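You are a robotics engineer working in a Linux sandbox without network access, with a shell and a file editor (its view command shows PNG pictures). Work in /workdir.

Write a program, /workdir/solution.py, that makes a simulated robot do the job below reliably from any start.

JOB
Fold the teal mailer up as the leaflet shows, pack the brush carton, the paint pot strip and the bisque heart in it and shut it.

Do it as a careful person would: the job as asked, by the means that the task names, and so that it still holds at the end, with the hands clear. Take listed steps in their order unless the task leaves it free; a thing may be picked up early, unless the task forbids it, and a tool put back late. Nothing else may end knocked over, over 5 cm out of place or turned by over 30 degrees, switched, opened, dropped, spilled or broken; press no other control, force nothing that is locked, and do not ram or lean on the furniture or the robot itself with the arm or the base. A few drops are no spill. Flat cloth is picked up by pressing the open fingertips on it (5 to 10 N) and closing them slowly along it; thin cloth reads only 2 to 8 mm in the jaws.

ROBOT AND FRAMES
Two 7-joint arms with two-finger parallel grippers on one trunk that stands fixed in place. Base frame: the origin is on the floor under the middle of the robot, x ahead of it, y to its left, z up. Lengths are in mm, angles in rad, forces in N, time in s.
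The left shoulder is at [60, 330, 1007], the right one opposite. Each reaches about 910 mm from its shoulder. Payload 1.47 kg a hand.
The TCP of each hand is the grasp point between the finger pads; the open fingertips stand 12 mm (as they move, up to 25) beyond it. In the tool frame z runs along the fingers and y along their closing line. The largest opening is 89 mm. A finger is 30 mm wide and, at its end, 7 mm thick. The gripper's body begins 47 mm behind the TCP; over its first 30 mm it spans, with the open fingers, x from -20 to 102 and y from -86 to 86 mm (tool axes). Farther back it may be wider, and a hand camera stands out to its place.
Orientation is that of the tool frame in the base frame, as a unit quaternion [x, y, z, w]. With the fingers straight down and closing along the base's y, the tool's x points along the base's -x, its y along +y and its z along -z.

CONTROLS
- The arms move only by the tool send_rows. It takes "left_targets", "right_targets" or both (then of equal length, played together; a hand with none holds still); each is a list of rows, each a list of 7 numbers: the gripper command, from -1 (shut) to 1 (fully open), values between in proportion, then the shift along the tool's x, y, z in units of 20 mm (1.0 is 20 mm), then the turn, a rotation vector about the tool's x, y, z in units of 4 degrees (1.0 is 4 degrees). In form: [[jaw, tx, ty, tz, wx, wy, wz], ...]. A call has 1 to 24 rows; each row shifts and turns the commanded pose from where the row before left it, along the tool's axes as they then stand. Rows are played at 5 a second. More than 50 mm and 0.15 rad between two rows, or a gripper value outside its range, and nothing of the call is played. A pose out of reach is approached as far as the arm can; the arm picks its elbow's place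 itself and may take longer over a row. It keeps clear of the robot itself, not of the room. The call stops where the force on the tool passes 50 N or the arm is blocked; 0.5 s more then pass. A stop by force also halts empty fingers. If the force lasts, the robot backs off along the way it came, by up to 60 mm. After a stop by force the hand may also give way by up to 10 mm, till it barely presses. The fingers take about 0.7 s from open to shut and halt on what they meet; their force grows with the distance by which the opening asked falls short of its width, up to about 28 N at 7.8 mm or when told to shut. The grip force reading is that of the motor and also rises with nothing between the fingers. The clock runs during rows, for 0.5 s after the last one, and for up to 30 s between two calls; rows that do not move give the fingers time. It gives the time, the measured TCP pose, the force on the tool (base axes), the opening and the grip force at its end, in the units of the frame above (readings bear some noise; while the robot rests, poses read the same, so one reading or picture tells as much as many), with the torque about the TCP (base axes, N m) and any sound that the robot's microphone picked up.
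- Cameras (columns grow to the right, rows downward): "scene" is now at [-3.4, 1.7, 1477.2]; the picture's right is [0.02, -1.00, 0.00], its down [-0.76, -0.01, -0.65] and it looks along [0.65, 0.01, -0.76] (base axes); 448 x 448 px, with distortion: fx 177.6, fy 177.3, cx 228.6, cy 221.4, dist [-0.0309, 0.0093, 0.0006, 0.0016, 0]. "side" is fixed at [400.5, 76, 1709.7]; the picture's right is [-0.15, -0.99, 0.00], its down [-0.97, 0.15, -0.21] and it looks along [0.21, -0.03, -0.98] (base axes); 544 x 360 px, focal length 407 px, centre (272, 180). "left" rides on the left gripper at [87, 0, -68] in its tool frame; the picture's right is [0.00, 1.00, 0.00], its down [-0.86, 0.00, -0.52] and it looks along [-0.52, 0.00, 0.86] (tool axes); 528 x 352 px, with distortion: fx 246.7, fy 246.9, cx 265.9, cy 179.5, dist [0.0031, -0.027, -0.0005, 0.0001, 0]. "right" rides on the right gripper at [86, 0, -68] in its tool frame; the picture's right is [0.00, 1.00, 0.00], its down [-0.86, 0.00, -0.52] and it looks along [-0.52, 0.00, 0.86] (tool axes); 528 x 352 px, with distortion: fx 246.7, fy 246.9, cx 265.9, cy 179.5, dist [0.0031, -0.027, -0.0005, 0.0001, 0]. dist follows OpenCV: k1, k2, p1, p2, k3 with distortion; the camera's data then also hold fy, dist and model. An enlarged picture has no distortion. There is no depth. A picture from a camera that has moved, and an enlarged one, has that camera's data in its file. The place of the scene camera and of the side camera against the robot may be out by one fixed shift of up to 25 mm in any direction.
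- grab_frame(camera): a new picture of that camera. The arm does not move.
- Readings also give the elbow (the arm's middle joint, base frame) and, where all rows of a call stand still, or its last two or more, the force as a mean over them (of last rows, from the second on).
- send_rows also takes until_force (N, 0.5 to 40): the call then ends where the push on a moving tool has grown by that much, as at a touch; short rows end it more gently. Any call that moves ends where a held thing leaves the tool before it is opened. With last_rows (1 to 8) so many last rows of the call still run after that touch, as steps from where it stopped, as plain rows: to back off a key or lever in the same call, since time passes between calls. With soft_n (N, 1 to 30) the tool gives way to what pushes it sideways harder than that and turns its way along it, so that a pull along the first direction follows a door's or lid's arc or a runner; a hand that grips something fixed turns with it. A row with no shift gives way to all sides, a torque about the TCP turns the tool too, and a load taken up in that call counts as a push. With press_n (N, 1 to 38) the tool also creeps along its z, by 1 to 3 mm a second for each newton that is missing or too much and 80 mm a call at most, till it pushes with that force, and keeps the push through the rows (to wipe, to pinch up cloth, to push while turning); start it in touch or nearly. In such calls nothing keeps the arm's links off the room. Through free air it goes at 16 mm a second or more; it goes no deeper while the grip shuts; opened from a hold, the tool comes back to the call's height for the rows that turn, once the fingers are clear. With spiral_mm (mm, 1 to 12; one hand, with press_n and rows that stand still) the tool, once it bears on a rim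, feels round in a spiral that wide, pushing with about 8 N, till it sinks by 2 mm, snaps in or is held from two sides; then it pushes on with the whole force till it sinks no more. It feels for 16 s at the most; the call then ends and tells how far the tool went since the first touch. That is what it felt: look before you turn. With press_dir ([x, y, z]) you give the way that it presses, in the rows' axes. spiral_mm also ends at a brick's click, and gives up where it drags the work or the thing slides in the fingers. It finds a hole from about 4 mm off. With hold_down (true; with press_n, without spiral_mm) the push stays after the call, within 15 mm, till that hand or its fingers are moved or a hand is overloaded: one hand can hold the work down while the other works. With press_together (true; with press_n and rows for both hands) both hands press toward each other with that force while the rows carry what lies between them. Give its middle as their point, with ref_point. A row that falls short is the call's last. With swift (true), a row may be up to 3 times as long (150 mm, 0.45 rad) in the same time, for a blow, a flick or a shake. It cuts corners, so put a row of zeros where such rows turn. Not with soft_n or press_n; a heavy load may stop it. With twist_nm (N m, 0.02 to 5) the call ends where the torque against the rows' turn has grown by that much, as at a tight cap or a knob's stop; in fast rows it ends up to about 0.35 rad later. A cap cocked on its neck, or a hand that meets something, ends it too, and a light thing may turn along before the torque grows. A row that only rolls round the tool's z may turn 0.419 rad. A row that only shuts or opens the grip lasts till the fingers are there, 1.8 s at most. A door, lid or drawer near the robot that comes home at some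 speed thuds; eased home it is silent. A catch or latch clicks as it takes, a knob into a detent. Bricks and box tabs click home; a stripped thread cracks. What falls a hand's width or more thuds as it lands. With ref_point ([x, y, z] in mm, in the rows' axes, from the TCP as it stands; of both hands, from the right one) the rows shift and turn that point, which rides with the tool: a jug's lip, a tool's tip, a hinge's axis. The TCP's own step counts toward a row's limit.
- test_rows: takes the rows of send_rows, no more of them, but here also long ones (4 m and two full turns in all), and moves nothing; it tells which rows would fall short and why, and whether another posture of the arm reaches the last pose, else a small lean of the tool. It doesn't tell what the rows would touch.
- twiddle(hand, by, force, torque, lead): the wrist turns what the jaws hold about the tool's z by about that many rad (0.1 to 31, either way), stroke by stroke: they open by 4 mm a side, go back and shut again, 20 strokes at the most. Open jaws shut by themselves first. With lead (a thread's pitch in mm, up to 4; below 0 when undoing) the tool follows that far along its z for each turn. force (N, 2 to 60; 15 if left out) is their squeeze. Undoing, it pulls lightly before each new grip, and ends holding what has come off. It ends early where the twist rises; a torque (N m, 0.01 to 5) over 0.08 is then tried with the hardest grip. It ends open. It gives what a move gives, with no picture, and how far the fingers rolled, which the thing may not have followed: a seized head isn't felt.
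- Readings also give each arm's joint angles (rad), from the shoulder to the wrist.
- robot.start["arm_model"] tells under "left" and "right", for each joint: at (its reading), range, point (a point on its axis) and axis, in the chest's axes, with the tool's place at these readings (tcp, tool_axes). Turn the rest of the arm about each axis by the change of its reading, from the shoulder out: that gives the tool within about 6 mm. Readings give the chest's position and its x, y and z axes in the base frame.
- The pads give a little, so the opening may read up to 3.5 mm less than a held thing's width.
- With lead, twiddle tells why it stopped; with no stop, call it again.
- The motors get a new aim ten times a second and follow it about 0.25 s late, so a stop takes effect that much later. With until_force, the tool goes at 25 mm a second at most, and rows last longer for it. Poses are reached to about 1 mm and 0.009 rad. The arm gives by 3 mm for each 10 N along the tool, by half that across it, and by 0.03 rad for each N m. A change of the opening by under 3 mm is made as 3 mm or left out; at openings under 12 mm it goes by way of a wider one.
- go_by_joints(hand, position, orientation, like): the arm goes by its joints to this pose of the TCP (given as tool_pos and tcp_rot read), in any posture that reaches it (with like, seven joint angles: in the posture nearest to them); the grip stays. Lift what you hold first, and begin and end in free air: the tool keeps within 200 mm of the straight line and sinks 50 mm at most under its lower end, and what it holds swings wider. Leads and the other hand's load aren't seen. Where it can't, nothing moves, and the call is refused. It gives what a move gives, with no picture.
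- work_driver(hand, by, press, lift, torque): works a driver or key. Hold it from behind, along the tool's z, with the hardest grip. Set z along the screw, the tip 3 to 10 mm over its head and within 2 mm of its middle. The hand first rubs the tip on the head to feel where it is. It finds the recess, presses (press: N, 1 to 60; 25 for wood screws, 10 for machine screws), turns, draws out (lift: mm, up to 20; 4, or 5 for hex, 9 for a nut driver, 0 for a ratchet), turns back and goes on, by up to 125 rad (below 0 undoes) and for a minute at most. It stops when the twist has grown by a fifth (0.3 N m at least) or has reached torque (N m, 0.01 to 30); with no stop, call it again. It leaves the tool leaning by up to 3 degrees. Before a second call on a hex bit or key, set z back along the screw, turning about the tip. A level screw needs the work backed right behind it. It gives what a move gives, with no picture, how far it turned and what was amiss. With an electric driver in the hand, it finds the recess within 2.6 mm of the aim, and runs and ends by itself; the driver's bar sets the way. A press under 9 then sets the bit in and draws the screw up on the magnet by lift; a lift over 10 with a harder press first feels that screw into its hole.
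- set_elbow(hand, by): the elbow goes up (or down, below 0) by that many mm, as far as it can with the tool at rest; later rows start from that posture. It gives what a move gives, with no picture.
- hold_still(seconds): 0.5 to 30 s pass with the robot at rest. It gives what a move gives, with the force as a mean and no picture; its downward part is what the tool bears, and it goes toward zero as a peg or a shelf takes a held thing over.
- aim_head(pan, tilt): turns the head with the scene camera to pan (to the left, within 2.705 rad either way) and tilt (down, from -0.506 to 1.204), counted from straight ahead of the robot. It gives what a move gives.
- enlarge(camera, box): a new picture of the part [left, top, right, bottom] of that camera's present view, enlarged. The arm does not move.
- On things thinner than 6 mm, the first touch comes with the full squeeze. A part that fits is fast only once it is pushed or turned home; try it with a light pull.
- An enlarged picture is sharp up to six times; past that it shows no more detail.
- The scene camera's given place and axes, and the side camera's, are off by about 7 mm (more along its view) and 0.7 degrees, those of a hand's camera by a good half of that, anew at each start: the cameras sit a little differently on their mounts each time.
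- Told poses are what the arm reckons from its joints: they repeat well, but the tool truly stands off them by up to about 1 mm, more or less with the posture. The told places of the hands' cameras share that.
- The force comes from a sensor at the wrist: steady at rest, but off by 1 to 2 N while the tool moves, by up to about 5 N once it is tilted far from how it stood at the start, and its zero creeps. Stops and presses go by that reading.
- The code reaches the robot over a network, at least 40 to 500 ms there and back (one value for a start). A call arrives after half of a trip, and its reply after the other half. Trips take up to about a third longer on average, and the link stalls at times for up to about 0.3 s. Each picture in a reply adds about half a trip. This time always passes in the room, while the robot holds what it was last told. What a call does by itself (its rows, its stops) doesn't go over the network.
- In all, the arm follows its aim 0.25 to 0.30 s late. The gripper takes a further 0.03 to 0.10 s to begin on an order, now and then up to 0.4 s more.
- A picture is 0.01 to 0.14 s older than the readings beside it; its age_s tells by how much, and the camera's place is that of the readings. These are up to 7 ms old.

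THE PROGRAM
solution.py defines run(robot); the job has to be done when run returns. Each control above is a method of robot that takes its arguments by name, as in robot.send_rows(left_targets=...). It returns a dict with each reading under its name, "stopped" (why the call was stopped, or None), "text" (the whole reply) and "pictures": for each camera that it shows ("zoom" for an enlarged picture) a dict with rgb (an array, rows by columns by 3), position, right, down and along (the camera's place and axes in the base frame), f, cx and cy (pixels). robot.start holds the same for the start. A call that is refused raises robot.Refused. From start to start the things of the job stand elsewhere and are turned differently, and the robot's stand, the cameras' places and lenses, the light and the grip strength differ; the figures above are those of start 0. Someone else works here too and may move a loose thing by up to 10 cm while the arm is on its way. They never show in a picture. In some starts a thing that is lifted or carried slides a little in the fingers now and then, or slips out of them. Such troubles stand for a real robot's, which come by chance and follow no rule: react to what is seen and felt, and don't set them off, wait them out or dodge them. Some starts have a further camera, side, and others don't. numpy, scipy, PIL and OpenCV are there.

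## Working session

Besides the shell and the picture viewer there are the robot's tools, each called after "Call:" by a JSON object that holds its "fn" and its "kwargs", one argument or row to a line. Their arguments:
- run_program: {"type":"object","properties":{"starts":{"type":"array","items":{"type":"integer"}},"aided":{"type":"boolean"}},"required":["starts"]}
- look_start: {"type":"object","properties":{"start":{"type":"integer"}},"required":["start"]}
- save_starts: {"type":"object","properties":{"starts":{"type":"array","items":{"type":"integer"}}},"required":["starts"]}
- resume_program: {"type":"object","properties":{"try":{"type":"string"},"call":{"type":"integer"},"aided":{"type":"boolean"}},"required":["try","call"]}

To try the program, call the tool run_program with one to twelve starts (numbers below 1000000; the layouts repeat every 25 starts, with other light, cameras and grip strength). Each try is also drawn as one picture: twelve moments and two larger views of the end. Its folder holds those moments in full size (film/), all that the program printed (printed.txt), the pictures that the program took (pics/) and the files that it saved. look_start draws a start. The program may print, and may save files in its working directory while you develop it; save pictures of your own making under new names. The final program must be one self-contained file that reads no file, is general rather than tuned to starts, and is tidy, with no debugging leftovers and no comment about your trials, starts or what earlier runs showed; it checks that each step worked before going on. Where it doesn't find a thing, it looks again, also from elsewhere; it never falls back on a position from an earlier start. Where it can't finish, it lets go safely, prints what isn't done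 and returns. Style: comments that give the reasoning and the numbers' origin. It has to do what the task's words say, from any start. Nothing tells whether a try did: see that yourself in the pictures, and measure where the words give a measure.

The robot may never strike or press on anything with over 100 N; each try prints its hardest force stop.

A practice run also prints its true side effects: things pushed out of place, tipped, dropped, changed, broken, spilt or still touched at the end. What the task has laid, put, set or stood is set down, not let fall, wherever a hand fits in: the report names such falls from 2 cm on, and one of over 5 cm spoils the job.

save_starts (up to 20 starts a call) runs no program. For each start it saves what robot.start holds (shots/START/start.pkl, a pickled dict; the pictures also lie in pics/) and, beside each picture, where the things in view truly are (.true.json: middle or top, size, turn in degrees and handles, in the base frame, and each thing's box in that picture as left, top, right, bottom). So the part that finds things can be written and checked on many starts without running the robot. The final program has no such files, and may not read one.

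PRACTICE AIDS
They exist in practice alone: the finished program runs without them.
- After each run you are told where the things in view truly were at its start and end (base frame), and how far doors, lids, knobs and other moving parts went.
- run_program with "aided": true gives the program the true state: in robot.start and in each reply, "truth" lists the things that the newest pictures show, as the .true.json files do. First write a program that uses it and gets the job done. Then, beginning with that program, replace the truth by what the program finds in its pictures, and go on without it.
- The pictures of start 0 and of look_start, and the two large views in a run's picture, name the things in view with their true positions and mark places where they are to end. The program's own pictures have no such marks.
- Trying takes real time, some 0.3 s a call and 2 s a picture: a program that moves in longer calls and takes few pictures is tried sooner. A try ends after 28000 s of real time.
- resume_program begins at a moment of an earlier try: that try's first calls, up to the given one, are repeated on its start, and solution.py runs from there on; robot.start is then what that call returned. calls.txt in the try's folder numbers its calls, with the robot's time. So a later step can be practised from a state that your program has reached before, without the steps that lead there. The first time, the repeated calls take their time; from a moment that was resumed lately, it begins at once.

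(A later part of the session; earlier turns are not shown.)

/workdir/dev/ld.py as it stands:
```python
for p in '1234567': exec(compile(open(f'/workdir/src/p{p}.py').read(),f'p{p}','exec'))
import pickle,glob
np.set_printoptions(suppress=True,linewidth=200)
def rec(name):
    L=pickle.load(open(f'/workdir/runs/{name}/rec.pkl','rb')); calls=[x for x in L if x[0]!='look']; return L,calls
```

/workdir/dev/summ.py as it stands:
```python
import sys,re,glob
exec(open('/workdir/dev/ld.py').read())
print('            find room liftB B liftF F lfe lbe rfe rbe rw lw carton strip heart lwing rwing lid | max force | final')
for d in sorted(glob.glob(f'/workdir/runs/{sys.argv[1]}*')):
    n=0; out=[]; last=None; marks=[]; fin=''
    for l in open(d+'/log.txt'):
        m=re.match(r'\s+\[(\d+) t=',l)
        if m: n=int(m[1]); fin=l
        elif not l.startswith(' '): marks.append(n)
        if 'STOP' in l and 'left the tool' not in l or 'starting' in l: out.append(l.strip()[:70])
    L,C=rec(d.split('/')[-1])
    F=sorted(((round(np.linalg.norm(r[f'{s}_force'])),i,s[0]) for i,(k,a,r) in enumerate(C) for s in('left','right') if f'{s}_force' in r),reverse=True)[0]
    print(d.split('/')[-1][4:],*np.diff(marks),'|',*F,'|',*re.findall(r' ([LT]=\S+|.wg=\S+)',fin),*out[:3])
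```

```bash
cd /workdir && python3 dev/summ.py 058; for s in 54 64 68; do echo == $s; cat runs/058_start$s/log.txt | cut -c1-230; done
```

```text
            find room liftB B liftF F lfe lbe rfe rbe rw lw carton strip heart lwing rwing lid | max force | final
start50 21 0 94 11 18 17 28 14 40 14 37 58 31 26 26 39 37 62 | 31 107 r | L=96 T=88 lwg=95/94 rwg=86/89
start53 21 0 102 11 18 16 29 14 40 88 | 31 115 r | [253] STOP stopped in row 5 (right hand): the arm was blocked (forearm starting over, as stopped in row 5 (right hand): the arm was blocked ( [284] STOP stopped in row 5 (right hand): the arm was blocked (forearm
start54 21 0 88 11 18 17 27 14 40 98 | 32 101 r | [241] STOP stopped in row 7 (right hand): the arm was blocked (forearm starting over, as stopped in row 7 (right hand): the arm was blocked ( [275] STOP stopped in row 7 (right hand): the arm was blocked (forearm
start56 21 0 71 11 18 17 28 14 41 94 | 30 124 l | L=-8/-4 [223] STOP stopped in row 5 (right hand): the arm was blocked (forearm starting over, as stopped in row 5 (right hand): the arm was blocked ( [257] STOP stopped in row 7 (right hand): the arm was blocked (forearm
start57 21 0 87 11 18 17 28 14 40 14 38 59 31 26 53 39 37 63 | 32 100 r | L=102 T=88 lwg=95/95 rwg=86/89
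start60 21 0 88 11 19 17 31 14 41 14 38 62 32 27 26 39 36 62 | 30 142 l | L=96 T=88 lwg=96/93 rwg=86/89
start64 21 27 100 11 19 17 30 14 41 54 215 | 30 153 r | starting over, as the brush carton is nowhere to be seen [286] STOP stopped in row 4 (right hand): the arm was blocked (forearm starting over, as stopped in row 4 (right hand): the arm was blocked (
start65 21 0 76 11 18 17 28 14 41 92 | 31 89 r | [228] STOP stopped in row 5 (right hand): the arm was blocked; the com starting over, as stopped in row 5 (right hand): the arm was blocked;  [260] STOP stopped in row 2 (right hand): the arm was blocked (forearm
start67 21 0 70 11 18 17 28 14 41 98 | 31 83 r | [225] STOP stopped in row 8 (right hand): the arm was blocked (forearm starting over, as stopped in row 8 (right hand): the arm was blocked ( [226] STOP stopped in row 1 (right hand): the arm was blocked (forearm
start68 21 0 78 11 19 17 31 14 41 14 38 60 42 51 28 40 36 62 | 30 133 l | L=102 T=88 lwg=95/92 rwg=86/89 starting over, as stopped in row 1 (right hand): the held thing left t
start69 21 0 83 11 18 17 28 14 41 14 37 60 32 27 26 38 36 61 | 31 110 r | L=102 T=88 lwg=95/93 rwg=86/89
start72 21 0 114 11 18 16 29 14 40 88 | 32 127 r | [265] STOP stopped in row 5 (right hand): the arm was blocked (forearm starting over, as stopped in row 5 (right hand): the arm was blocked ( [296] STOP stopped in row 5 (right hand): the arm was blocked (forearm
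== 54
find the mailer and the things
    [21 t=32] (564,55,-27.8) err(0.2,-1.0,0.2) mf [0.13, 0.2, 0.05]
    table 749.4 431 418 -284 {'brush': [616.0, -172.0, -18.0], 'paint': [518.0, 309.0, 25.0], 'bisqu': [733.0, -194.0, -63.0]}
make room for the work
    [21] fetch paint pot strip left Grip(turn=90, lean=-12) move_on_table [796.0, 312.0, 749.0, -90.0] z 33
lift the back wall
    [46 t=88] (564,55,-27.8) err(0.4,-1.0,0.2) mf ([0.16], 3.3)
    [55 t=102] (564,55,-27.9) err(0.4,-0.4,0.1) mf ([0.46], 1.8)
    [67 t=127] (496,123,-3.5) err(-0.2,-1.1,-0.5) mf ([0.36], 1.6)
    [74 t=133] (496,123,-3.5) err(-0.0,-0.9,-0.5) mf ([0.41], 1.9)
    [84 t=145] (490,123,-1.8) err(0.7,-1.6,0.2) mf ([0.4], 1.8)
    [109 t=197] (480,123,-0.7) err(0.1,-2.5,0.3) B=68/68 mf ([1.9], 2.5)
fold the back wall up
    [120 t=223] (478,125,-1.1) err(0.0,-0.4,-0.1) B=84 lbe=-12/-13 mf ([0.61], 2.4)
lift the front wall
    [138 t=256] (480,123,-0.0) err(0.6,-1.4,-0.0) F=49/49 B=83/85 lbe=-14/-13 rbe=-9 mf ([0.43], 1.6)
fold the front wall up
    [155 t=286] (483,122,1.2) err(0.7,-2.2,0.2) F=81/81 B=84 lbe=-13/-13 rbe=-14 mf ([0.18], 1.9)
fold the left front ear in
    [170 t=307] (569,130,19.5) err(-0.5,-1.2,-0.5) F=90/90 B=82/82 lbe=-13 rbe=-14/-13 mf ([0.27], 1.8)
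    [182 t=324] (570,129,19.2) err(0.8,-1.9,-0.8) F=90/90 B=82/82 lfe=101/95 lbe=-13/-13 rbe=-17/-13 mf ([0.33], 1.9)
fold the left back ear in
    [196 t=345] (569,130,19.3) err(-0.4,-2.4,-0.7) F=90/90 B=81/81 lfe=101/95 lbe=96/95 rbe=-18/-13 mf ([0.28], 1.6)
fold the right front ear in
    [209 t=362] (570,130,20.2) err(0.9,-1.2,0.2) F=81 B=81 lfe=101/95 lbe=96/95 rbe=-14 mf ([0.33], 2.5)
    [222 t=387] (569,206,-33.6) err(1.1,-2.7,0.4) F=90/90 B=78/78 lfe=101/95 lbe=96/95 rbe=-13/-13 mf ([0.39], 1.6)
    [236 t=410] (570,207,-33.0) err(1.2,-2.8,1.0) F=90/90 B=79/78 lfe=101/95 lbe=96/95 rfe=104/94 rbe=-11/-13 mf ([0.49], 1.9)
fold the right back ear in
    [241] STOP stopped in row 7 (right hand): the arm was blocked (forearm on something outside); the commanded pose is now the measured one
  starting over, as stopped in row 7 (right hand): the arm was blocked (forearm on something outside); the commanded pose is now the measured one
    [252 t=438] (574,208,-35.0) err(2.0,-1.1,0.0) F=81 B=81 lfe=101/95 lbe=96 rfe=104/94 rbe=44/42 mf ([0.55], 2.2)
    [265 t=458] (570,207,-33.4) err(0.2,-1.9,0.6) F=91/90 B=80/80 lfe=101/95 lbe=96/95 rfe=104/94 rbe=44/42 mf ([0.52], 1.4)
    [275] STOP stopped in row 7 (right hand): the arm was blocked (forearm on something outside); the commanded pose is now the measured one
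  starting over, as stopped in row 7 (right hand): the arm was blocked (forearm on something outside); the commanded pose is now the measured one
    [286 t=492] (574,208,-35.1) err(2.2,-1.4,-0.1) F=81 B=77 lfe=101/95 lbe=96 rfe=104/94 rbe=45/44 mf ([0.51], 2.3)
    [299 t=511] (569,206,-33.5) err(0.3,-2.1,0.5) F=91/90 B=77/76 lfe=101/95 lbe=96/95 rfe=104/94 rbe=45/44 mf ([0.51], 1.3)
    [309] STOP stopped in row 8 (right hand): the arm was blocked (forearm on something outside); the commanded pose is now the measured one
  starting over, as stopped in row 8 (right hand): the arm was blocked (forearm on something outside); the commanded pose is now the measured one
    [321 t=547] (574,207,-35.4) err(2.5,-0.9,-0.4) F=81 B=77 lfe=101/95 lbe=96 rfe=104/94 rbe=46/45 mf ([0.49], 2.1)
    [334 t=564] (570,206,-33.6) err(0.5,-1.6,0.4) F=91/90 B=77/77 lfe=101/95 lbe=96/95 rfe=104/94 rbe=46/45 mf ([0.51], 1.4)
    [344] STOP stopped in row 8 (right hand): the arm was blocked (forearm on something outside); the commanded pose is now the measured one
  starting over, as stopped in row 8 (right hand): the arm was blocked (forearm on something outside); the commanded pose is now the measured one
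Not done: fold the right back ear in; roll the right wall over; roll the left wall over; pack the brush carton; pack the paint pot strip; pack the bisque heart; fold the left wing in; fold the right wing and the tuck flap in; shut
== 64
find the mailer and the things
    [21 t=36] (601,33,24.5) err(-0.4,0.5,-0.5) mf [0.28, 0.38, 0.03]
    table 749.7 431 368 -328 {'paint': [634.0, 296.0, 6.0], 'bisqu': [574.0, -199.0, 148.0]}
make room for the work
  starting over, as the brush carton is nowhere to be seen
    [48 t=88] (603,32,24.5) err(0.4,-0.8,-0.5) mf ([0.21], 2.5)
    [69] fetch paint pot strip left Grip(turn=90, lean=-12) move_on_table [796.0, 288.0, 750.0, -90.0] z 33
lift the back wall
    [94 t=199] (602,33,24.5) err(-0.5,-0.2,-0.5) mf ([0.27], 1.9)
    [99] STOP stopped in row 8 (left hand): the held thing left the tool; the commanded pose is now the measured one
    [101] STOP stopped in row 3 (left hand): the held thing left the tool; the commanded pose is now the measured one
    [105 t=223] (531,65,10.0) err(-0.3,0.2,-0.0) mf ([0.33], 1.8)
    [114 t=235] (531,65,10.0) err(0.2,-0.4,-0.0) mf ([0.66], 1.6)
    [124 t=253] (493,82,1.8) err(0.0,0.4,-0.2) mf ([0.49], 2.3)
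    [148 t=308] (481,83,2.2) err(0.2,0.5,0.2) B=70/69 rw=9/0 rt=-8/0 mf ([1.3], 2.6)
fold the back wall up
    [159 t=339] (479,83,1.8) err(-0.3,0.7,-0.2) B=83 lbe=-8/-10 mf ([0.56], 2.5)
lift the front wall
    [178 t=376] (481,81,3.2) err(-1.0,0.1,-0.8) F=50/49 B=81/84 lbe=-9/-10 rbe=-10 mf ([0.46], 1.8)
fold the front wall up
    [195 t=410] (485,80,4.8) err(0.6,0.6,-0.2) F=81/80 B=83 lbe=-10/-10 rbe=-12 mf ([0.35], 2.2)
fold the left front ear in
    [213 t=441] (570,86,19.6) err(0.7,0.3,-0.4) F=90/90 B=80/80 lbe=-10 rbe=-12/-10 mf ([0.33], 1.7)
    [225 t=463] (570,86,19.6) err(0.9,-0.6,-0.4) F=90/90 B=78/78 lfe=98/95 lbe=-11/-10 rbe=-11/-10 mf ([0.23], 1.9)
fold the left back ear in
    [239 t=488] (570,85,19.7) err(0.9,-0.3,-0.3) F=90/90 B=82/82 lfe=98/95 lbe=98/96 rbe=-12/-10 mf ([0.27], 2.1)
fold the right front ear in
    [252 t=508] (570,85,20.0) err(0.8,-0.9,0.0) F=81 B=82 lfe=98/95 lbe=98/96 rbe=-12 mf ([0.36], 2.5)
    [266 t=537] (569,162,-33.3) err(-0.5,-1.5,0.7) F=91/90 B=79/78 lfe=98/95 lbe=98/96 rbe=-9/-10 mf ([0.44], 1.7)
    [280 t=563] (569,162,-33.0) err(0.1,-2.2,1.0) F=90/90 B=78/78 lfe=98/95 lbe=98/96 rfe=103/94 rbe=-9/-10 mf ([0.46], 1.7)
fold the right back ear in
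    [286] STOP stopped in row 4 (right hand): the arm was blocked (forearm on something outside); the commanded pose is now the measured one
  starting over, as stopped in row 4 (right hand): the arm was blocked (forearm on something outside); the commanded pose is now the measured one
    [298 t=598] (574,163,-34.9) err(2.4,-0.2,0.1) F=80 B=79 lfe=98/95 lbe=98 rfe=103/94 rbe=77/74 mf ([0.48], 3.2)
    [311 t=622] (569,162,-33.6) err(-0.4,-1.4,0.4) F=91/90 B=78/77 lfe=98/95 lbe=98/96 rfe=103/94 rbe=77/74 mf ([0.51], 1.5)
    [322] STOP stopped in row 4 (right hand): the arm was blocked (forearm on something outside); the commanded pose is now the measured one
  starting over, as stopped in row 4 (right hand): the arm was blocked (forearm on something outside); the commanded pose is now the measured one
    [334 t=664] (573,163,-35.1) err(2.2,-0.5,-0.1) F=80 B=80 lfe=98/95 lbe=98 rfe=103/94 rbe=81/79 mf ([0.49], 2.2)
roll the right wall over
    [347 t=686] (569,163,-33.5) err(-0.4,-1.1,0.5) F=91/90 B=79/78 lfe=98/95 lbe=98/96 rfe=103/94 rbe=81/79 mf ([0.52], 1.3)
    [381 t=748] (569,164,-33.3) err(-0.5,-0.6,0.7) F=91/90 B=79/78 lfe=98/95 lbe=98/96 rfe=103/89 rbe=81 rw=91/90 rt=57/75 ri=57/104 mf ([0.69], 1.6)
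    [392 t=767] (572,163,-34.1) err(2.3,0.3,-0.1) F=89 B=80 lfe=98/95 lbe=98 rfe=103/89 rbe=81/90 rw=92/90 rt=57/75 ri=57/104 mf ([0.42], 1.8)
    [405 t=788] (568,161,-33.5) err(0.4,-0.4,0.5) F=91/90 B=80/78 lfe=98/95 lbe=98/96 rfe=103/89 rbe=81 rw=92/90 rt=57/75 ri=57/104 mf ([0.76], 0.9)
    [437 t=843] (569,162,-33.5) err(-0.3,-0.3,0.5) F=91/90 B=80/78 lfe=98/95 lbe=98/96 rfe=103/89 rbe=81 rw=92/90 rt=57/75 ri=57/104 mf ([0.74], 2.0)
    [448 t=862] (571,161,-34.3) err(2.1,0.5,-0.3) F=89 B=80 lfe=98/95 lbe=98 rfe=103/89 rbe=81/89 rw=92/90 rt=57/75 ri=57/104 mf ([0.42], 2.0)
    [461 t=884] (569,161,-33.4) err(0.2,-0.7,0.6) F=91/90 B=80/78 lfe=98/95 lbe=98/96 rfe=103/89 rbe=81 rw=92/90 rt=57/75 ri=57/104 mf ([0.77], 1.0)
    [493 t=936] (568,162,-33.4) err(-0.3,-0.5,0.6) F=91/90 B=79/78 lfe=98/95 lbe=98/96 rfe=103/89 rbe=81 rw=92/90 rt=57/76 ri=57/103 mf ([0.7], 1.8)
    [504 t=956] (571,161,-34.2) err(2.0,0.6,-0.2) F=89 B=80 lfe=98/95 lbe=98 rfe=103/89 rbe=81/89 rw=91/90 rt=57/76 ri=57/103 mf ([0.42], 1.8)
    [517 t=977] (568,162,-33.1) err(-0.5,-0.5,0.9) F=91/90 B=80/78 lfe=98/95 lbe=98/96 rfe=103/89 rbe=81 rw=91/90 rt=57/76 ri=57/103 mf ([0.73], 0.7)
    [549 t=1031] (568,162,-33.2) err(-0.7,-0.3,0.8) F=91/90 B=80/79 lfe=98/95 lbe=98/96 rfe=103/89 rbe=81 rw=92/90 rt=57/76 ri=57/103 mf ([0.77], 1.6)
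Not done: roll the right wall over; roll the left wall over; pack the brush carton; pack the paint pot strip; pack the bisque heart; fold the left wing in; fold the right wing and the tuck flap in; shut the lid
== 68
find the mailer and the things
    [21 t=34] (591,-118,-20.0) err(-1.0,-0.4,0.0) mf [0.19, 0.27, 0.04]
    table 750.0 430 271 -420 {'brush': [716.0, -356.0, 10.0], 'paint': [687.0, 217.0, -102.0], 'bisqu': [622.0, -328.0, -72.0]}
make room for the work
    [21] fetch paint pot strip left Grip(turn=0, lean=-12) move_on_table [796.0, 216.0, 750.0, 0.0] z 33
lift the back wall
    [46 t=112] (591,-118,-20.0) err(-0.7,0.2,-0.0) mf ([0.22], 2.2)
    [56 t=138] (533,61,0.9) err(-0.6,-0.6,-0.1) mf ([0.56], 2.1)
    [65 t=146] (534,61,1.1) err(0.0,-1.2,0.1) mf ([0.76], 2.9)
    [75 t=161] (491,79,-0.6) err(0.1,-1.2,0.4) mf ([0.66], 2.9)
    [99 t=210] (478,78,-0.5) err(-0.6,-1.7,-0.5) B=69/67 rw=8/0 mf ([1.8], 3.2)
fold the back wall up
    [110 t=235] (476,81,-0.8) err(-1.3,0.5,-0.8) B=83 lbe=-10/-10 mf ([0.89], 2.9)
lift the front wall
    [129 t=267] (478,79,1.0) err(-0.7,-0.4,-0.0) F=48/47 B=81/83 lbe=-12/-10 rbe=-11 mf ([0.38], 1.8)
fold the front wall up
    [146 t=296] (481,78,1.8) err(-0.2,-0.0,-0.2) F=80/80 B=82 lbe=-11/-10 rbe=-12 mf ([0.53], 2.1)
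fold the left front ear in
    [165 t=322] (569,83,19.4) err(-0.8,-1.1,-0.6) F=90/90 B=80/80 T=8 lbe=-12 rbe=-10/-10 mf ([0.63], 1.9)
    [177 t=338] (569,84,19.4) err(0.8,-0.3,-0.6) F=90/90 B=78/79 lfe=98/94 lbe=-14/-10 rbe=-14/-10 mf ([0.83], 2.4)
fold the left back ear in
    [191 t=358] (569,84,19.2) err(1.1,-0.9,-0.8) F=89/90 B=82/83 lfe=98/94 lbe=96/95 rbe=-15/-10 mf ([0.73], 1.9)
fold the right front ear in
    [204 t=373] (569,83,19.6) err(-0.4,-0.4,-0.4) F=81 B=82 lfe=98/94 lbe=96/95 rbe=-11 mf ([0.48], 2.0)
    [218 t=398] (568,160,-33.5) err(-0.9,-3.1,0.5) F=91/90 B=76/78 lfe=98/94 lbe=96/94 rbe=-8/-10 mf ([0.64], 1.9)
    [232 t=417] (568,161,-33.3) err(-0.6,-1.9,0.7) F=91/90 B=76/77 lfe=98/94 lbe=96/94 rfe=101/94 rbe=-7/-10 mf ([0.61], 1.7)
fold the right back ear in
    [246 t=437] (568,161,-33.3) err(-0.6,-1.4,0.7) F=92/90 B=82/84 lfe=98/94 lbe=96/94 rfe=101/94 rbe=98/95 mf ([0.78], 2.0)
roll the right wall over
    [284 t=496] (568,160,-32.9) err(-0.5,-1.6,1.1) F=91/90 B=85/88 lfe=98/94 lbe=96/94 rfe=90/89 rbe=90 rw=91 rt=90 ri=90/91 mf ([0.8], 2.0)
roll the left wall over
    [292 t=507] (570,162,-33.7) err(0.6,1.0,0.3) F=91 B=85 lfe=98/94 lbe=96 rfe=90/89 rbe=90/89 rw=91/90 rt=90/88 ri=90/91 mf ([0.9], 1.3)
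    [308 t=533] (569,83,19.5) err(-0.2,-0.2,-0.5) F=91/90 B=86/89 lfe=98/94 lbe=96 rfe=90/89 rbe=90/89 rw=91/90 rt=90/88 ri=90/91 mf ([0.79], 1.5)
    [324] STOP stopped in row 3 (left hand): the held thing left the tool; the commanded pose is now the measured one
    [344 t=584] (569,82,19.4) err(-0.3,-0.9,-0.6) F=90/90 B=88/89 lfe=90/90 lbe=90 lw=91 lt=90 li=90/90 rfe=90/89 rbe=90/89 rw=91/90 rt=90/88 ri=90/91 mf ([0.65], 1.1)
pack the brush carton
    [350 t=590] (571,85,0.0) err(-0.3,-0.6,-1.0) F=90/90 B=89/89 lfe=90/90 lbe=90 lw=91 lt=90 li=90/90 rfe=90/89 rbe=90/89 rw=91/90 rt=90/88 ri=90/91 mf ([0.65], 1.2)
    [363 t=606] (572,84,0.4) err(1.0,-1.8,-0.6) F=90 B=91 lfe=90/90 lbe=90 lw=91/90 lt=90/90 li=90/90 rfe=90/89 rbe=90 rw=91/90 rt=90/88 ri=90/91 mf ([0.79], 1.0)
    [363] fetch brush carton right Grip(turn=90, lean=12) put_in_box [548.0, -76.0, 750.0, 90.0] z 33
    [376 t=628] (571,84,-0.6) err(0.1,-1.9,-1.6) F=90/90 B=91/89 lfe=90 lbe=90 lw=91 lt=90 li=90/90 rfe=90/89 rbe=90/89 rw=91/90 rt=90/88 ri=90/91 mf ([0.53], 0.8)
    [378] STOP stopped in row 1 (right hand): the held thing left the tool; the commanded pose is now the measured one
  starting over, as stopped in row 1 (right hand): the held thing left the tool; the commanded pose is now the measured one
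    [386 t=641] (572,84,0.3) err(1.4,-1.7,-0.7) F=90 B=91 lfe=90/90 lbe=90 lw=91/90 lt=90/90 li=90/90 rfe=90/89 rbe=90 rw=91/90 rt=90/88 ri=90/91 mf ([1.1], 0.9)
pack the paint pot strip
    [396 t=655] (572,84,0.4) err(1.3,-1.8,-0.6) F=90 B=91 L=-8 lfe=90/90 lbe=90 lw=91/90 lt=90/90 li=90/90 rfe=90/89 rbe=90 rw=91/90 rt=90/88 ri=90/91 mf ([1.09], 0.9)
    [396] fetch paint pot strip left Grip(turn=0, lean=-12) move_on_table [700.0, 216.0, 750.0, 0.0] z 157
    [420 t=727] (571,84,1.2) err(1.0,-1.9,0.2) F=90 B=91 lfe=90/90 lbe=90 lw=91/90 lt=90/90 li=90/90 rfe=90/89 rbe=90 rw=91/90 rt=90/88 ri=90/91 mf ([1.13], 0.7)
    [423 t=727] (571,84,1.1) err(1.1,-2.0,0.1) F=90 B=91 lfe=90/90 lbe=90 lw=91/90 lt=90/90 li=90/90 rfe=90/89 rbe=90 rw=91/90 rt=90/88 ri=90/91 mf ([1.13], 1.0)
    [423] fetch paint pot strip left Grip(turn=90, lean=12) put_in_box [543.0, 243.0, 750.0, 91.0] z 157
    [437 t=791] (571,83,1.3) err(0.5,-3.0,0.3) F=91/90 B=89/90 lfe=90/90 lbe=90/90 lw=91/90 lt=90/90 li=90/90 lwg=8/1 rfe=90 rbe=90 rw=91 rt=90 ri=90 mf ([1.86], 1.1)
pack the bisque heart
    [451 t=813] (572,84,1.0) err(1.4,-1.2,0.0) F=90 B=90 lfe=90/89 lbe=90/89 lw=91/90 lt=90/90 li=90/90 rfe=90/89 rbe=90 rw=91/90 rt=90/88 ri=90 mf ([1.17], 1.0)
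    [451] fetch bisque heart right Grip(turn=0, lean=12) put_in_box [550.0, -77.0, 750.0, 181.0] z 33
    [465 t=842] (572,84,0.3) err(0.5,-1.1,-0.7) F=92/90 B=91/89 lfe=90 lbe=90 lw=91 lt=90 li=90/90 rfe=90/89 rbe=90/89 rw=91/90 rt=90/88 ri=90/91 mf ([1.42], 1.0)
fold the left wing in
    [479 t=863] (572,84,0.9) err(1.4,-1.1,-0.1) F=91 B=91 L=-7 lfe=90/89 lbe=90 lw=91/90 lt=90/90 li=90/90 rfe=90/89 rbe=90 rw=91/90 rt=90/88 ri=90/91 mf ([1.14], 1.0)
    [505 t=896] (572,88,0.5) err(0.6,-0.3,-0.5) F=90 B=90 lfe=90/89 lbe=90/89 lw=91/90 lt=90/90 li=90/90 lwg=95/93 rfe=90/89 rbe=90 rw=91/90 rt=90/88 ri=90/91 mf ([1.22], 1.4)
fold the right wing and the tuck flap in
    [508 t=896] (572,88,0.6) err(0.7,-0.4,-0.4) F=90 B=89 lfe=90/89 lbe=90/89 lw=91/90 lt=90/90 li=90/90 lwg=95/93 rfe=90/89 rbe=90 rw=91/90 rt=90/88 ri=90/91 mf ([1.25], 0.5)
    [541 t=948] (572,92,-0.7) err(0.4,0.2,-0.7) F=91 B=90 T=52 lfe=90/89 lbe=90/89 lw=91/90 lt=90/90 li=90/90 lwg=95/93 rfe=90/89 rbe=90 rw=91/90 rt=90/88 ri=90/91 rwg=104/104 mf ([1.48], 1.3)
shut the lid
    [562 t=987] (574,91,-0.6) err(1.1,0.1,-0.6) F=91 B=91 T=52 lfe=90/90 lbe=90 lw=91/90 lt=90/90 li=90/90 lwg=95/92 rfe=90/89 rbe=90/89 rw=91/90 rt=90/88 ri=90/91 rwg=86/84 mf ([1.79], 0.8)
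    [603 t=1071] (575,92,-1.3) err(0.4,-1.0,-0.3) F=89 B=93 L=102 T=88 lfe=90/89 lbe=90/89 lw=91/90 lt=90/89 li=90/90 lwg=95/92 rfe=90/89 rbe=90 rw=91/90 rt=90/92 ri=90/87 rwg=86/89 mf ([0.5], 0.7)
The mailer is folded, packed and shut.
```

```bash
cd /workdir; echo; cat dev/ld.py; echo; cat dev/fake.py; cat dev/t_fake.py
```

```text
for p in '1234567': exec(compile(open(f'/workdir/src/p{p}.py').read(),f'p{p}','exec'))
import pickle,glob
np.set_printoptions(suppress=True,linewidth=200)
def rec(name):
    L=pickle.load(open(f'/workdir/runs/{name}/rec.pkl','rb')); calls=[x for x in L if x[0]!='look']; return L,calls

def wrist_gap(A,q,edge,z,d,r):
    tcp,tool,P,ax=A.forward(np.array(q)); a=ax[5]; u=unit(np.cross(a,[0.3,0.2,1])); v=np.cross(a,u); t=np.linspace(0,2*np.pi,48)
    ring=np.outer(np.cos(t),u)*r+np.outer(np.sin(t),v)*r
    pts=np.vstack([P[5]+s*a+ring for s in np.linspace(-d,40,8)])
    dx=edge-pts[:,0]; dz=pts[:,2]-z
    return np.where((dx>0)&(dz>0),np.hypot(dx,dz),np.maximum(dx,dz)).min()
"""dev: kinematic stand-in for the robot. exec after the program's source."""
import pickle,sys,inspect
sys.path.insert(0,'/workdir')
import chk
from vis import things as true_things, table as true_table
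def lsq_track(arm,j,p,R):
    for _ in range(8):
        t,Q,pts,ax=arm.forward(j); e=np.r_[(p-t)/1000,Rotation.from_matrix(R@Q.T).as_rotvec()]; J=np.vstack([np.cross(ax,t-pts).T/1000,ax.T])
        if np.abs(e).max()<1e-4: break
        d=J.T@np.linalg.solve(J@J.T+1e-5*np.eye(6),e); j=np.clip(j+d*min(1,0.3/np.abs(d).max()),arm.low+0.02,arm.high-0.02); j[3]=max(j[3],0.5)
    return j
import os; TRACE=os.environ.get('TRACE','')
FLATP=grid(Frame(0,0,1.5,0),(-104,240),(-204,204),5).reshape(-1,3); PAN=MAILER.label_at(FLATP); FLATP=FLATP[PAN>=0]; PAN=PAN[PAN>=0]
class Fake:
    thing=None
    class Refused(Exception): pass
    def __init__(s,n):
        s.start=pickle.load(open(f'/workdir/shots/{n}/start.pkl','rb')); s.T=true_things(n); s.start['truth']=list(s.T.values()); s.edge,s.yc=true_table(n)
        H=('left','right'); s.arm={h:Arm(s.start,h) for h in H}
        s.p={h:np.array(s.start[h+'_tool_pos'],float) for h in H}; s.R={h:Rotation.from_quat(s.start[h+'_tcp_rot']).as_matrix() for h in H}
        s.w={h:88.8 for h in H}; s.j={h:np.array(s.start[h+'_joint angles']) for h in H}; s.t=0; s.n=0; s.notes={}; s.grip=None; s.watch=None
    def rep(s,stop=None):
        s.n+=1; r={'stopped':stop,'text':'heard: click','pictures':{},'time':s.t}
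        for h in s.p:
            w=s.grip(h,s.w[h]) if s.grip else s.w[h]
            r.update({h+'_tool_pos':s.p[h].tolist(),h+'_tcp_rot':Rotation.from_matrix(s.R[h]).as_quat().tolist(),h+'_force':[0,0,0],h+'_grip_width':w,h+'_joint angles':list(s.j[h]),h+'_gripper_force':0})
        return r
    def where(s):
        f=sys._getframe(); skip={'post2','rep','wait','hold_still','rest','where','note','step','send_rows','go_by_joints','call','play','move','go','both','jump','steer','press_on','lift_off','sweep','fly','touch_down','g','<genexpr>','<lambda>','watch'}
        while f.f_code.co_name in skip: f=f.f_back
        return f'{f.f_code.co_name}:{f.f_lineno}'
    def note(s,h,what,v):
        k=(s.where(),h[0],what); s.notes[k]=min(s.notes.get(k,1e9),v)
    def pts(s,h): return np.vstack(list(chk.hand(s.w[h]).values()))@s.R[h].T+s.p[h]
    def step(s,h):
        a=s.arm[h]; j=s.j[h]; t,_,P,AX=a.forward(j); e=np.linalg.norm(t-s.p[h])
        if e>8: s.note(h,'UNREACH',-e)
        m=np.minimum(j-a.low,a.high-j)
        for i in range(7):
            if m[i]<0.2: s.note(h,f'J{i+1}',m[i])
        if j[3]<0.65: s.note(h,'J4straight',j[3])
        if np.linalg.norm(P[5]-P[0])<270: s.note(h,'NEAR',np.linalg.norm(P[5]-P[0]))
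        Q=s.pts(h); lo=np.array([s.edge+33,s.yc-455,750]); hi=np.array([s.edge+137,s.yc-400,922])
        d=np.linalg.norm(np.maximum(np.maximum(lo-Q,Q-hi),0),axis=1).min()
        if d<25: s.note(h,'POST',d)
        knee=P[5]+AX[4]*((P[3]-P[5])@AX[4]); A=np.vstack([np.linspace(P[3],knee,4),np.linspace(knee,P[5],16)]); rad=np.r_[[70]*4,np.interp(np.linspace(0,1,16),(0,0.5,0.6,1),(66,66,58,55))]
        d=(np.linalg.norm(np.maximum(np.maximum(lo-A,A-hi),0),axis=1)-rad).min()
        if d<25: s.note(h,'ARMPOST',d)
        if P[5][2]<900:
            g=min(wrist_gap(a,j,s.edge,750,*m) for m in((30,67.5),(70,34.5),(90,26)))
            if g<20: s.note(h,'WRIST',g)
        on=(Q[:,0]>s.edge)&(Q[:,1]<s.yc+320)
        if on.any() and Q[on,2].min()<749: s.note(h,'TABLE',Q[on,2].min()-750) if Q[on,2].min()<747 else None
        o='left' if h=='right' else 'right'
        if np.linalg.norm(s.p[h]-s.p[o])<330:
            d=chk.cKDTree(s.pts(o)[::5]).query(Q[::5])[0].min()
            if d<20: s.note(h,'HANDS',d)
        job=getattr(s,'job',None)
        if job:
            fn=s.where().split(':')[0]; Qs=Q[::3]
            if any(f.function in('jump','fetch','withdraw','put_in_box','look_in_box','rest') for f in inspect.stack(0)):
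                turns,shifts=panel_places(job.box); card=(turns[PAN]@FLATP[...,None])[...,0]+shifts[PAN]
                d=cKDTree(card).query(Qs)[0].min()
                if d<12 and fn not in('put_in_box','put_down','set_down') or d<4: s.note(h,'BOX',d)
            for th,pl in job.places.items():
                if fn in('fetch','withdraw') and th is s.thing: continue
                low=Qs[Qs[:,2]<790]
                if len(low):
                    d=cKDTree(np.vstack([footprint(th,pl)+z*Z for z in(2,9,16)])).query(low)[0].min()
                    if d<12: s.note(h,'ITEM'+th.name[0:2],d)
            d=(s.edge+400-Q[:,0])[(Q[:,1]>s.yc-240)&(Q[:,1]<s.yc+120)&(Q[:,2]<1000)]
            if len(d) and d.min()<15: s.note(h,'LEAF',d.min())
    def send_rows(s,**k):
        rows={h:k[h+'_targets'] for h in s.p if h+'_targets' in k}; N=len(next(iter(rows.values()))); assert 0<N<=24; s.t+=0.7
        for i in range(N):
            for h in rows:
                r=np.array(rows[h][i]); a=np.radians(np.linalg.norm(r[4:])*4); roll=np.linalg.norm(r[1:6])<1e-3
                assert np.linalg.norm(r[1:4])*20<=50 and a<=(0.419 if roll else 0.15) and abs(r[0])<=1,(r,s.where())
                s.p[h]=s.p[h]+s.R[h]@r[1:4]*20; s.R[h]=s.R[h]@rotation(r[4:],4); s.w[h]=(r[0]+1)*44.4
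                s.j[h]=lsq_track(s.arm[h],s.j[h],s.p[h],s.R[h])
            s.t+=0.2
            low=min(s.pts(h)[:,2].min() for h in rows); fn=s.where().split(':')[0]
            if 'until_force' in k and fn not in('fetch','put_down') and (low<750.5 or (i>=0.7*N-1 and fn[:4]!='drag' and fn!='set_down') or (fn=='set_down' and i>=2)): return s.rep(f'stopped in row {i+1}: touch, as was asked')
            for h in rows: s.step(h)
        if TRACE:
            for h in rows:
                if h[0] in TRACE: __builtins__.print(f'{s.where():22s}',h[0],np.round(s.j[h],2),'sw %.0f'%s.arm[h].swivel(s.arm[h].forward(s.j[h])[2])[0],np.round(s.p[h]))
        return s.rep()
    def go_by_joints(s,hand,position,orientation,like):
        h=hand; j0=s.j[h]; sw=any(f.function=='steer' for f in inspect.stack(0)); p0=s.p[h]
        for j in np.linspace(j0,like,7)[1:]:
            s.j[h]=j; s.p[h],s.R[h]=s.arm[h].forward(j)[:2]; s.step(h)
            d=np.linalg.norm(np.linspace(p0,position,20)-s.p[h],axis=1).min()
            if sw and d>30: s.note(h,'SWING',-d)
        if TRACE and h[0] in TRACE: __builtins__.print(f'{s.where():22s}',h[0],np.round(like,2),'jump',np.round(position))
        s.p[h]=np.array(position); s.R[h]=Rotation.from_quat(orientation).as_matrix(); s.t+=1.5; return s.rep()
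    def hold_still(s,seconds): s.t+=seconds; return s.rep()
    def aim_head(s,pan,tilt): return s.rep()
    def grab_frame(s,camera): return {'stopped':None,'text':'','pictures':{camera:s.start['pictures'][camera]}}
    def enlarge(s,camera,box): return {'stopped':None,'text':'','pictures':{'zoom':s.start['pictures'][camera]}}
    def report(s):
        by={}
        for (w,h,what),v in s.notes.items(): by.setdefault(w,[]).append(f'{h}:{what}={v:.2f}' if what[0]=='J' else f'{h}:{what}={v:.0f}')
        return ' | '.join(w+' '+' '.join(v) for w,v in by.items())
"""dev: whole program on the kinematic stand-in, with perfect perception"""
import sys,time,traceback
import faulthandler,os; faulthandler.dump_traceback_later(int(os.environ.get("TO",3000)),exit=True)
for p in '1234567': exec(compile(open(f'/workdir/src/p{p}.py').read(),f'p{p}','exec'))
exec(open('/workdir/dev/fake.py').read())
def fake_table(F,box):
    t=Table.__new__(Table); t.z=750; t.frame=Frame(0,0,750,0); t.points=grid(t.frame,t.X_RANGE,t.Y_RANGE,t.CELL); xs,ys=t.points[:,0,0],t.points[0,:,1]
    t.front,t.left,t.right=F.edge,F.yc+320,F.yc-374; e,yc=F.edge,F.yc
    t.taken=t.hull([np.array([(e+5,yc-374),(e+150,yc-374),(e+170,yc-600),(e+5,yc-600)]),np.array([(e+405,yc-250),(e+405,yc+130),(1000,yc+150),(1000,yc-270)])])
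    t.free=(xs[:,None]>t.front+4)&(ys<t.left-4)&~t.taken
    o=t.points[t.taken&t.grown(~t.taken,4)]; t.obstacles=np.vstack([o+z*Z for z in range(0,201,20)]); return t
def post2(self,pose,swivel,orig=Arm.posture):
    j=orig(self,pose,swivel)
    if j is None and sys._getframe(1).f_code.co_name=="steer": CUR[0].note("l" if self.shoulder[1]>0 else "r","NOPOSTURE",swivel)
    return j
Arm.posture=post2; CUR=[None]
def play(n):
    F=CUR[0]=Fake(n); log=[]; G=globals(); st={'w':None}
    def survey(job):
        m=F.T['teal mailer']; job.box=flat_blank(Frame(*m['centre'][:2],750,wrap(m['yaw']+90))); job.table=fake_table(F,job.box); F.job=job
        job.places={th:Frame(*F.T[th.name]['centre'][:2],750,F.T[th.name]['yaw']) for th in THINGS if th.name in F.T}
        job.bot.frame=Frame(*frame_of(job.box).to_base([60,0,0]),0)
        for sp in (450,):
            for h in job.hands: h.fly(Pose(-60,190,LOOK_HEIGHT,sp,0,0,OPEN))
    def look(job,expected=()): job.box.update(expected); job.bot.frame=frame_of(job.box)
    Job.survey=survey; Job.look=look; Eyes.grab=lambda s,c:None
    def ft(thing,views,middle,radius): return st['at']
    G['find_thing']=ft
    def carry2(job,thing,plan,orig=G.setdefault('carry0',fetch)):
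        F.thing=thing; st['goal']=plan.goal; st['w']=span(thing,plan.grip); st['h']=plan.hand.name; st['at']=job.places[thing]
        log.append(f"{thing.name.split()[-1]}:{plan.hand.name[0]}{plan.grip.turn}/{plan.grip.lean}"+('>box' if sys._getframe(1).f_code.co_name=='put_in_box' else f'>({plan.goal.x-F.edge:.0f},{plan.goal.y-F.yc:.0f})'))
        return orig(job,thing,plan)
    def put2(hand,thing,place,grip,orig=G.setdefault('put0',put_down)):
        orig(hand,thing,place,grip); st['w']=None; st['at']=place
    G['fetch']=carry2; G['put_down']=put2
    F.grip=lambda h,w: max(w,st['w']) if st['w'] and h==st['h'] else max(w,7 if F.where().startswith('pinch_wing') else 3)
    G['print']=lambda *a:(log.append(' '.join(map(str,a))) if a[0][0] in ' N' else None)
    t=time.time()
    try: run(F)
    except Exception: traceback.print_exc()
    del G['print']; print(n,f'E{F.edge} yc{F.yc} t={F.t:.0f} cpu={time.time()-t:.0f}',*log,'\n     ',F.report(),flush=True)
for n in map(int,sys.argv[1:]): play(n)
```

```bash
cd /workdir && ls runs/058_start54 runs/058_start54/film; ls runs/058_start54/pics | head -80 | tr '\n' ' '; python3 dev/calls.py 058_start68 372 390 right
```

```text
runs/058_start54:
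calls.txt
film
film.png
log.txt
pics
printed.txt
rec.pkl
solution.py

runs/058_start54/film:
00_0s.png
01_23s.png
02_59s.png
03_87s.png
04_116s.png
05_153s.png
06_196s.png
07_245s.png
08_306s.png
09_406s.png
10_504s.png
11_597s.png
000_left.json 000_left.png 000_right.json 000_right.png 000_scene.json 000_scene.png 000_side.json 000_side.png 002_scene.json 002_scene.png 006_left.json 006_left.png 007_right.json 007_right.png 011_left.json 011_left.png 012_right.json 012_right.png 016_left.json 016_left.png 017_right.json 017_right.png 018_zoom.json 018_zoom.png 019_zoom.json 019_zoom.png 024_left.json 024_left.png 030_left.json 030_left.png 044_left.json 044_left.png 056_zoom.json 056_zoom.png 057_left.json 057_left.png 058_right.json 058_right.png 067_zoom.json 067_zoom.png 068_left.json 068_left.png 069_right.json 069_right.png 082_zoom.json 082_zoom.png 083_left.json 083_left.png 084_right.json 084_right.png 090_zoom.json 090_zoom.png 091_left.json 091_left.png 092_right.json 092_right.png 101_zoom.json 101_zoom.png 102_left.json 102_left.png 103_right.json 103_right.png 131_zoom.json 131_zoom.png 132_left.json 132_left.png 133_right.json 133_right.png 144_zoom.json 144_zoom.png 145_left.json 145_left.png 146_right.json 146_right.png 164_zoom.json 164_zoom.png 165_left.json 165_left.png 166_right.json 166_right.png 372 send r 24  [-22.8, 304.7, 33.3, 179.7, -11.9, 0.0, 83.2] F [-0.1, -0.4, 0.3] Fo [0.0, 0.0, -0.0] g 26.7  
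373 send r 8  [-22.0, 161.4, 32.9, 179.7, -11.9, 0.0, 83.2] F [-0.7, -0.5, 0.6] Fo [0.0, 0.0, -0.0] g 26.7  
377 send r 12  [-15.0, 0.5, 79.7, 181.0, -12.0, -0.3, 83.2] F [-0.4, -0.4, -0.5] Fo [0.0, 0.0, -0.0] g 26.5  
378 send r 5 {'until_force': 8} [-13.7, 0.1, 71.4, 181.0, -12.1, -0.1, 76.4] F [0.3, -0.2, 0.9] Fo [0.0, 0.0, -0.0] g 0.1 stopped in row 1 (right hand): the held  
379 send r 6  [-33.0, -0.2, 159.2, 181.0, -12.1, -0.1, 76.4] F [-0.4, -0.5, 0.5] Fo [0.0, 0.0, -0.0] g 0.0  
380 send r 3  [-32.5, 0.0, 250.4, 181.0, -12.0, -0.1, 76.4] F [-0.6, 0.1, 0.0] Fo [0.0, 0.0, -0.0] g 0.1  
381 go_b  0 {'hand': 'right'} [-21.9, 206.3, 254.9, 270.5, -0.6, 54.9, 76.4] F [0.4, -0.1, 0.0] Fo [0.0, -0.0, -0.0] g 0.1  
382 go_b  0 {'hand': 'left'} [-22.0, 206.7, 254.9, 270.5, -0.7, 54.8, 76.4] F [-0.3, 0.1, 0.1] Fo [0.0, 0.0, -0.0] g 0.1  
383 send lr 1  [-21.8, 200.0, 250.5, 270.4, -0.5, 54.9, 0.0] F [-0.3, -0.2, 0.2] Fo [0.0, 0.0, -0.0] g 22.6  
387 send l 19  [-17.8, 200.3, 250.5, 269.5, 0.2, 54.8, 0.0] F [-0.1, 0.1, 0.2] Fo [1.0, 0.0, -1.0] g 22.7  
388 send l 2  [-17.8, 200.3, 250.5, 269.4, 0.4, 54.9, 0.0] F [-0.1, 0.0, 0.2] Fo [1.0, 0.0, -0.0] g 22.1  
```

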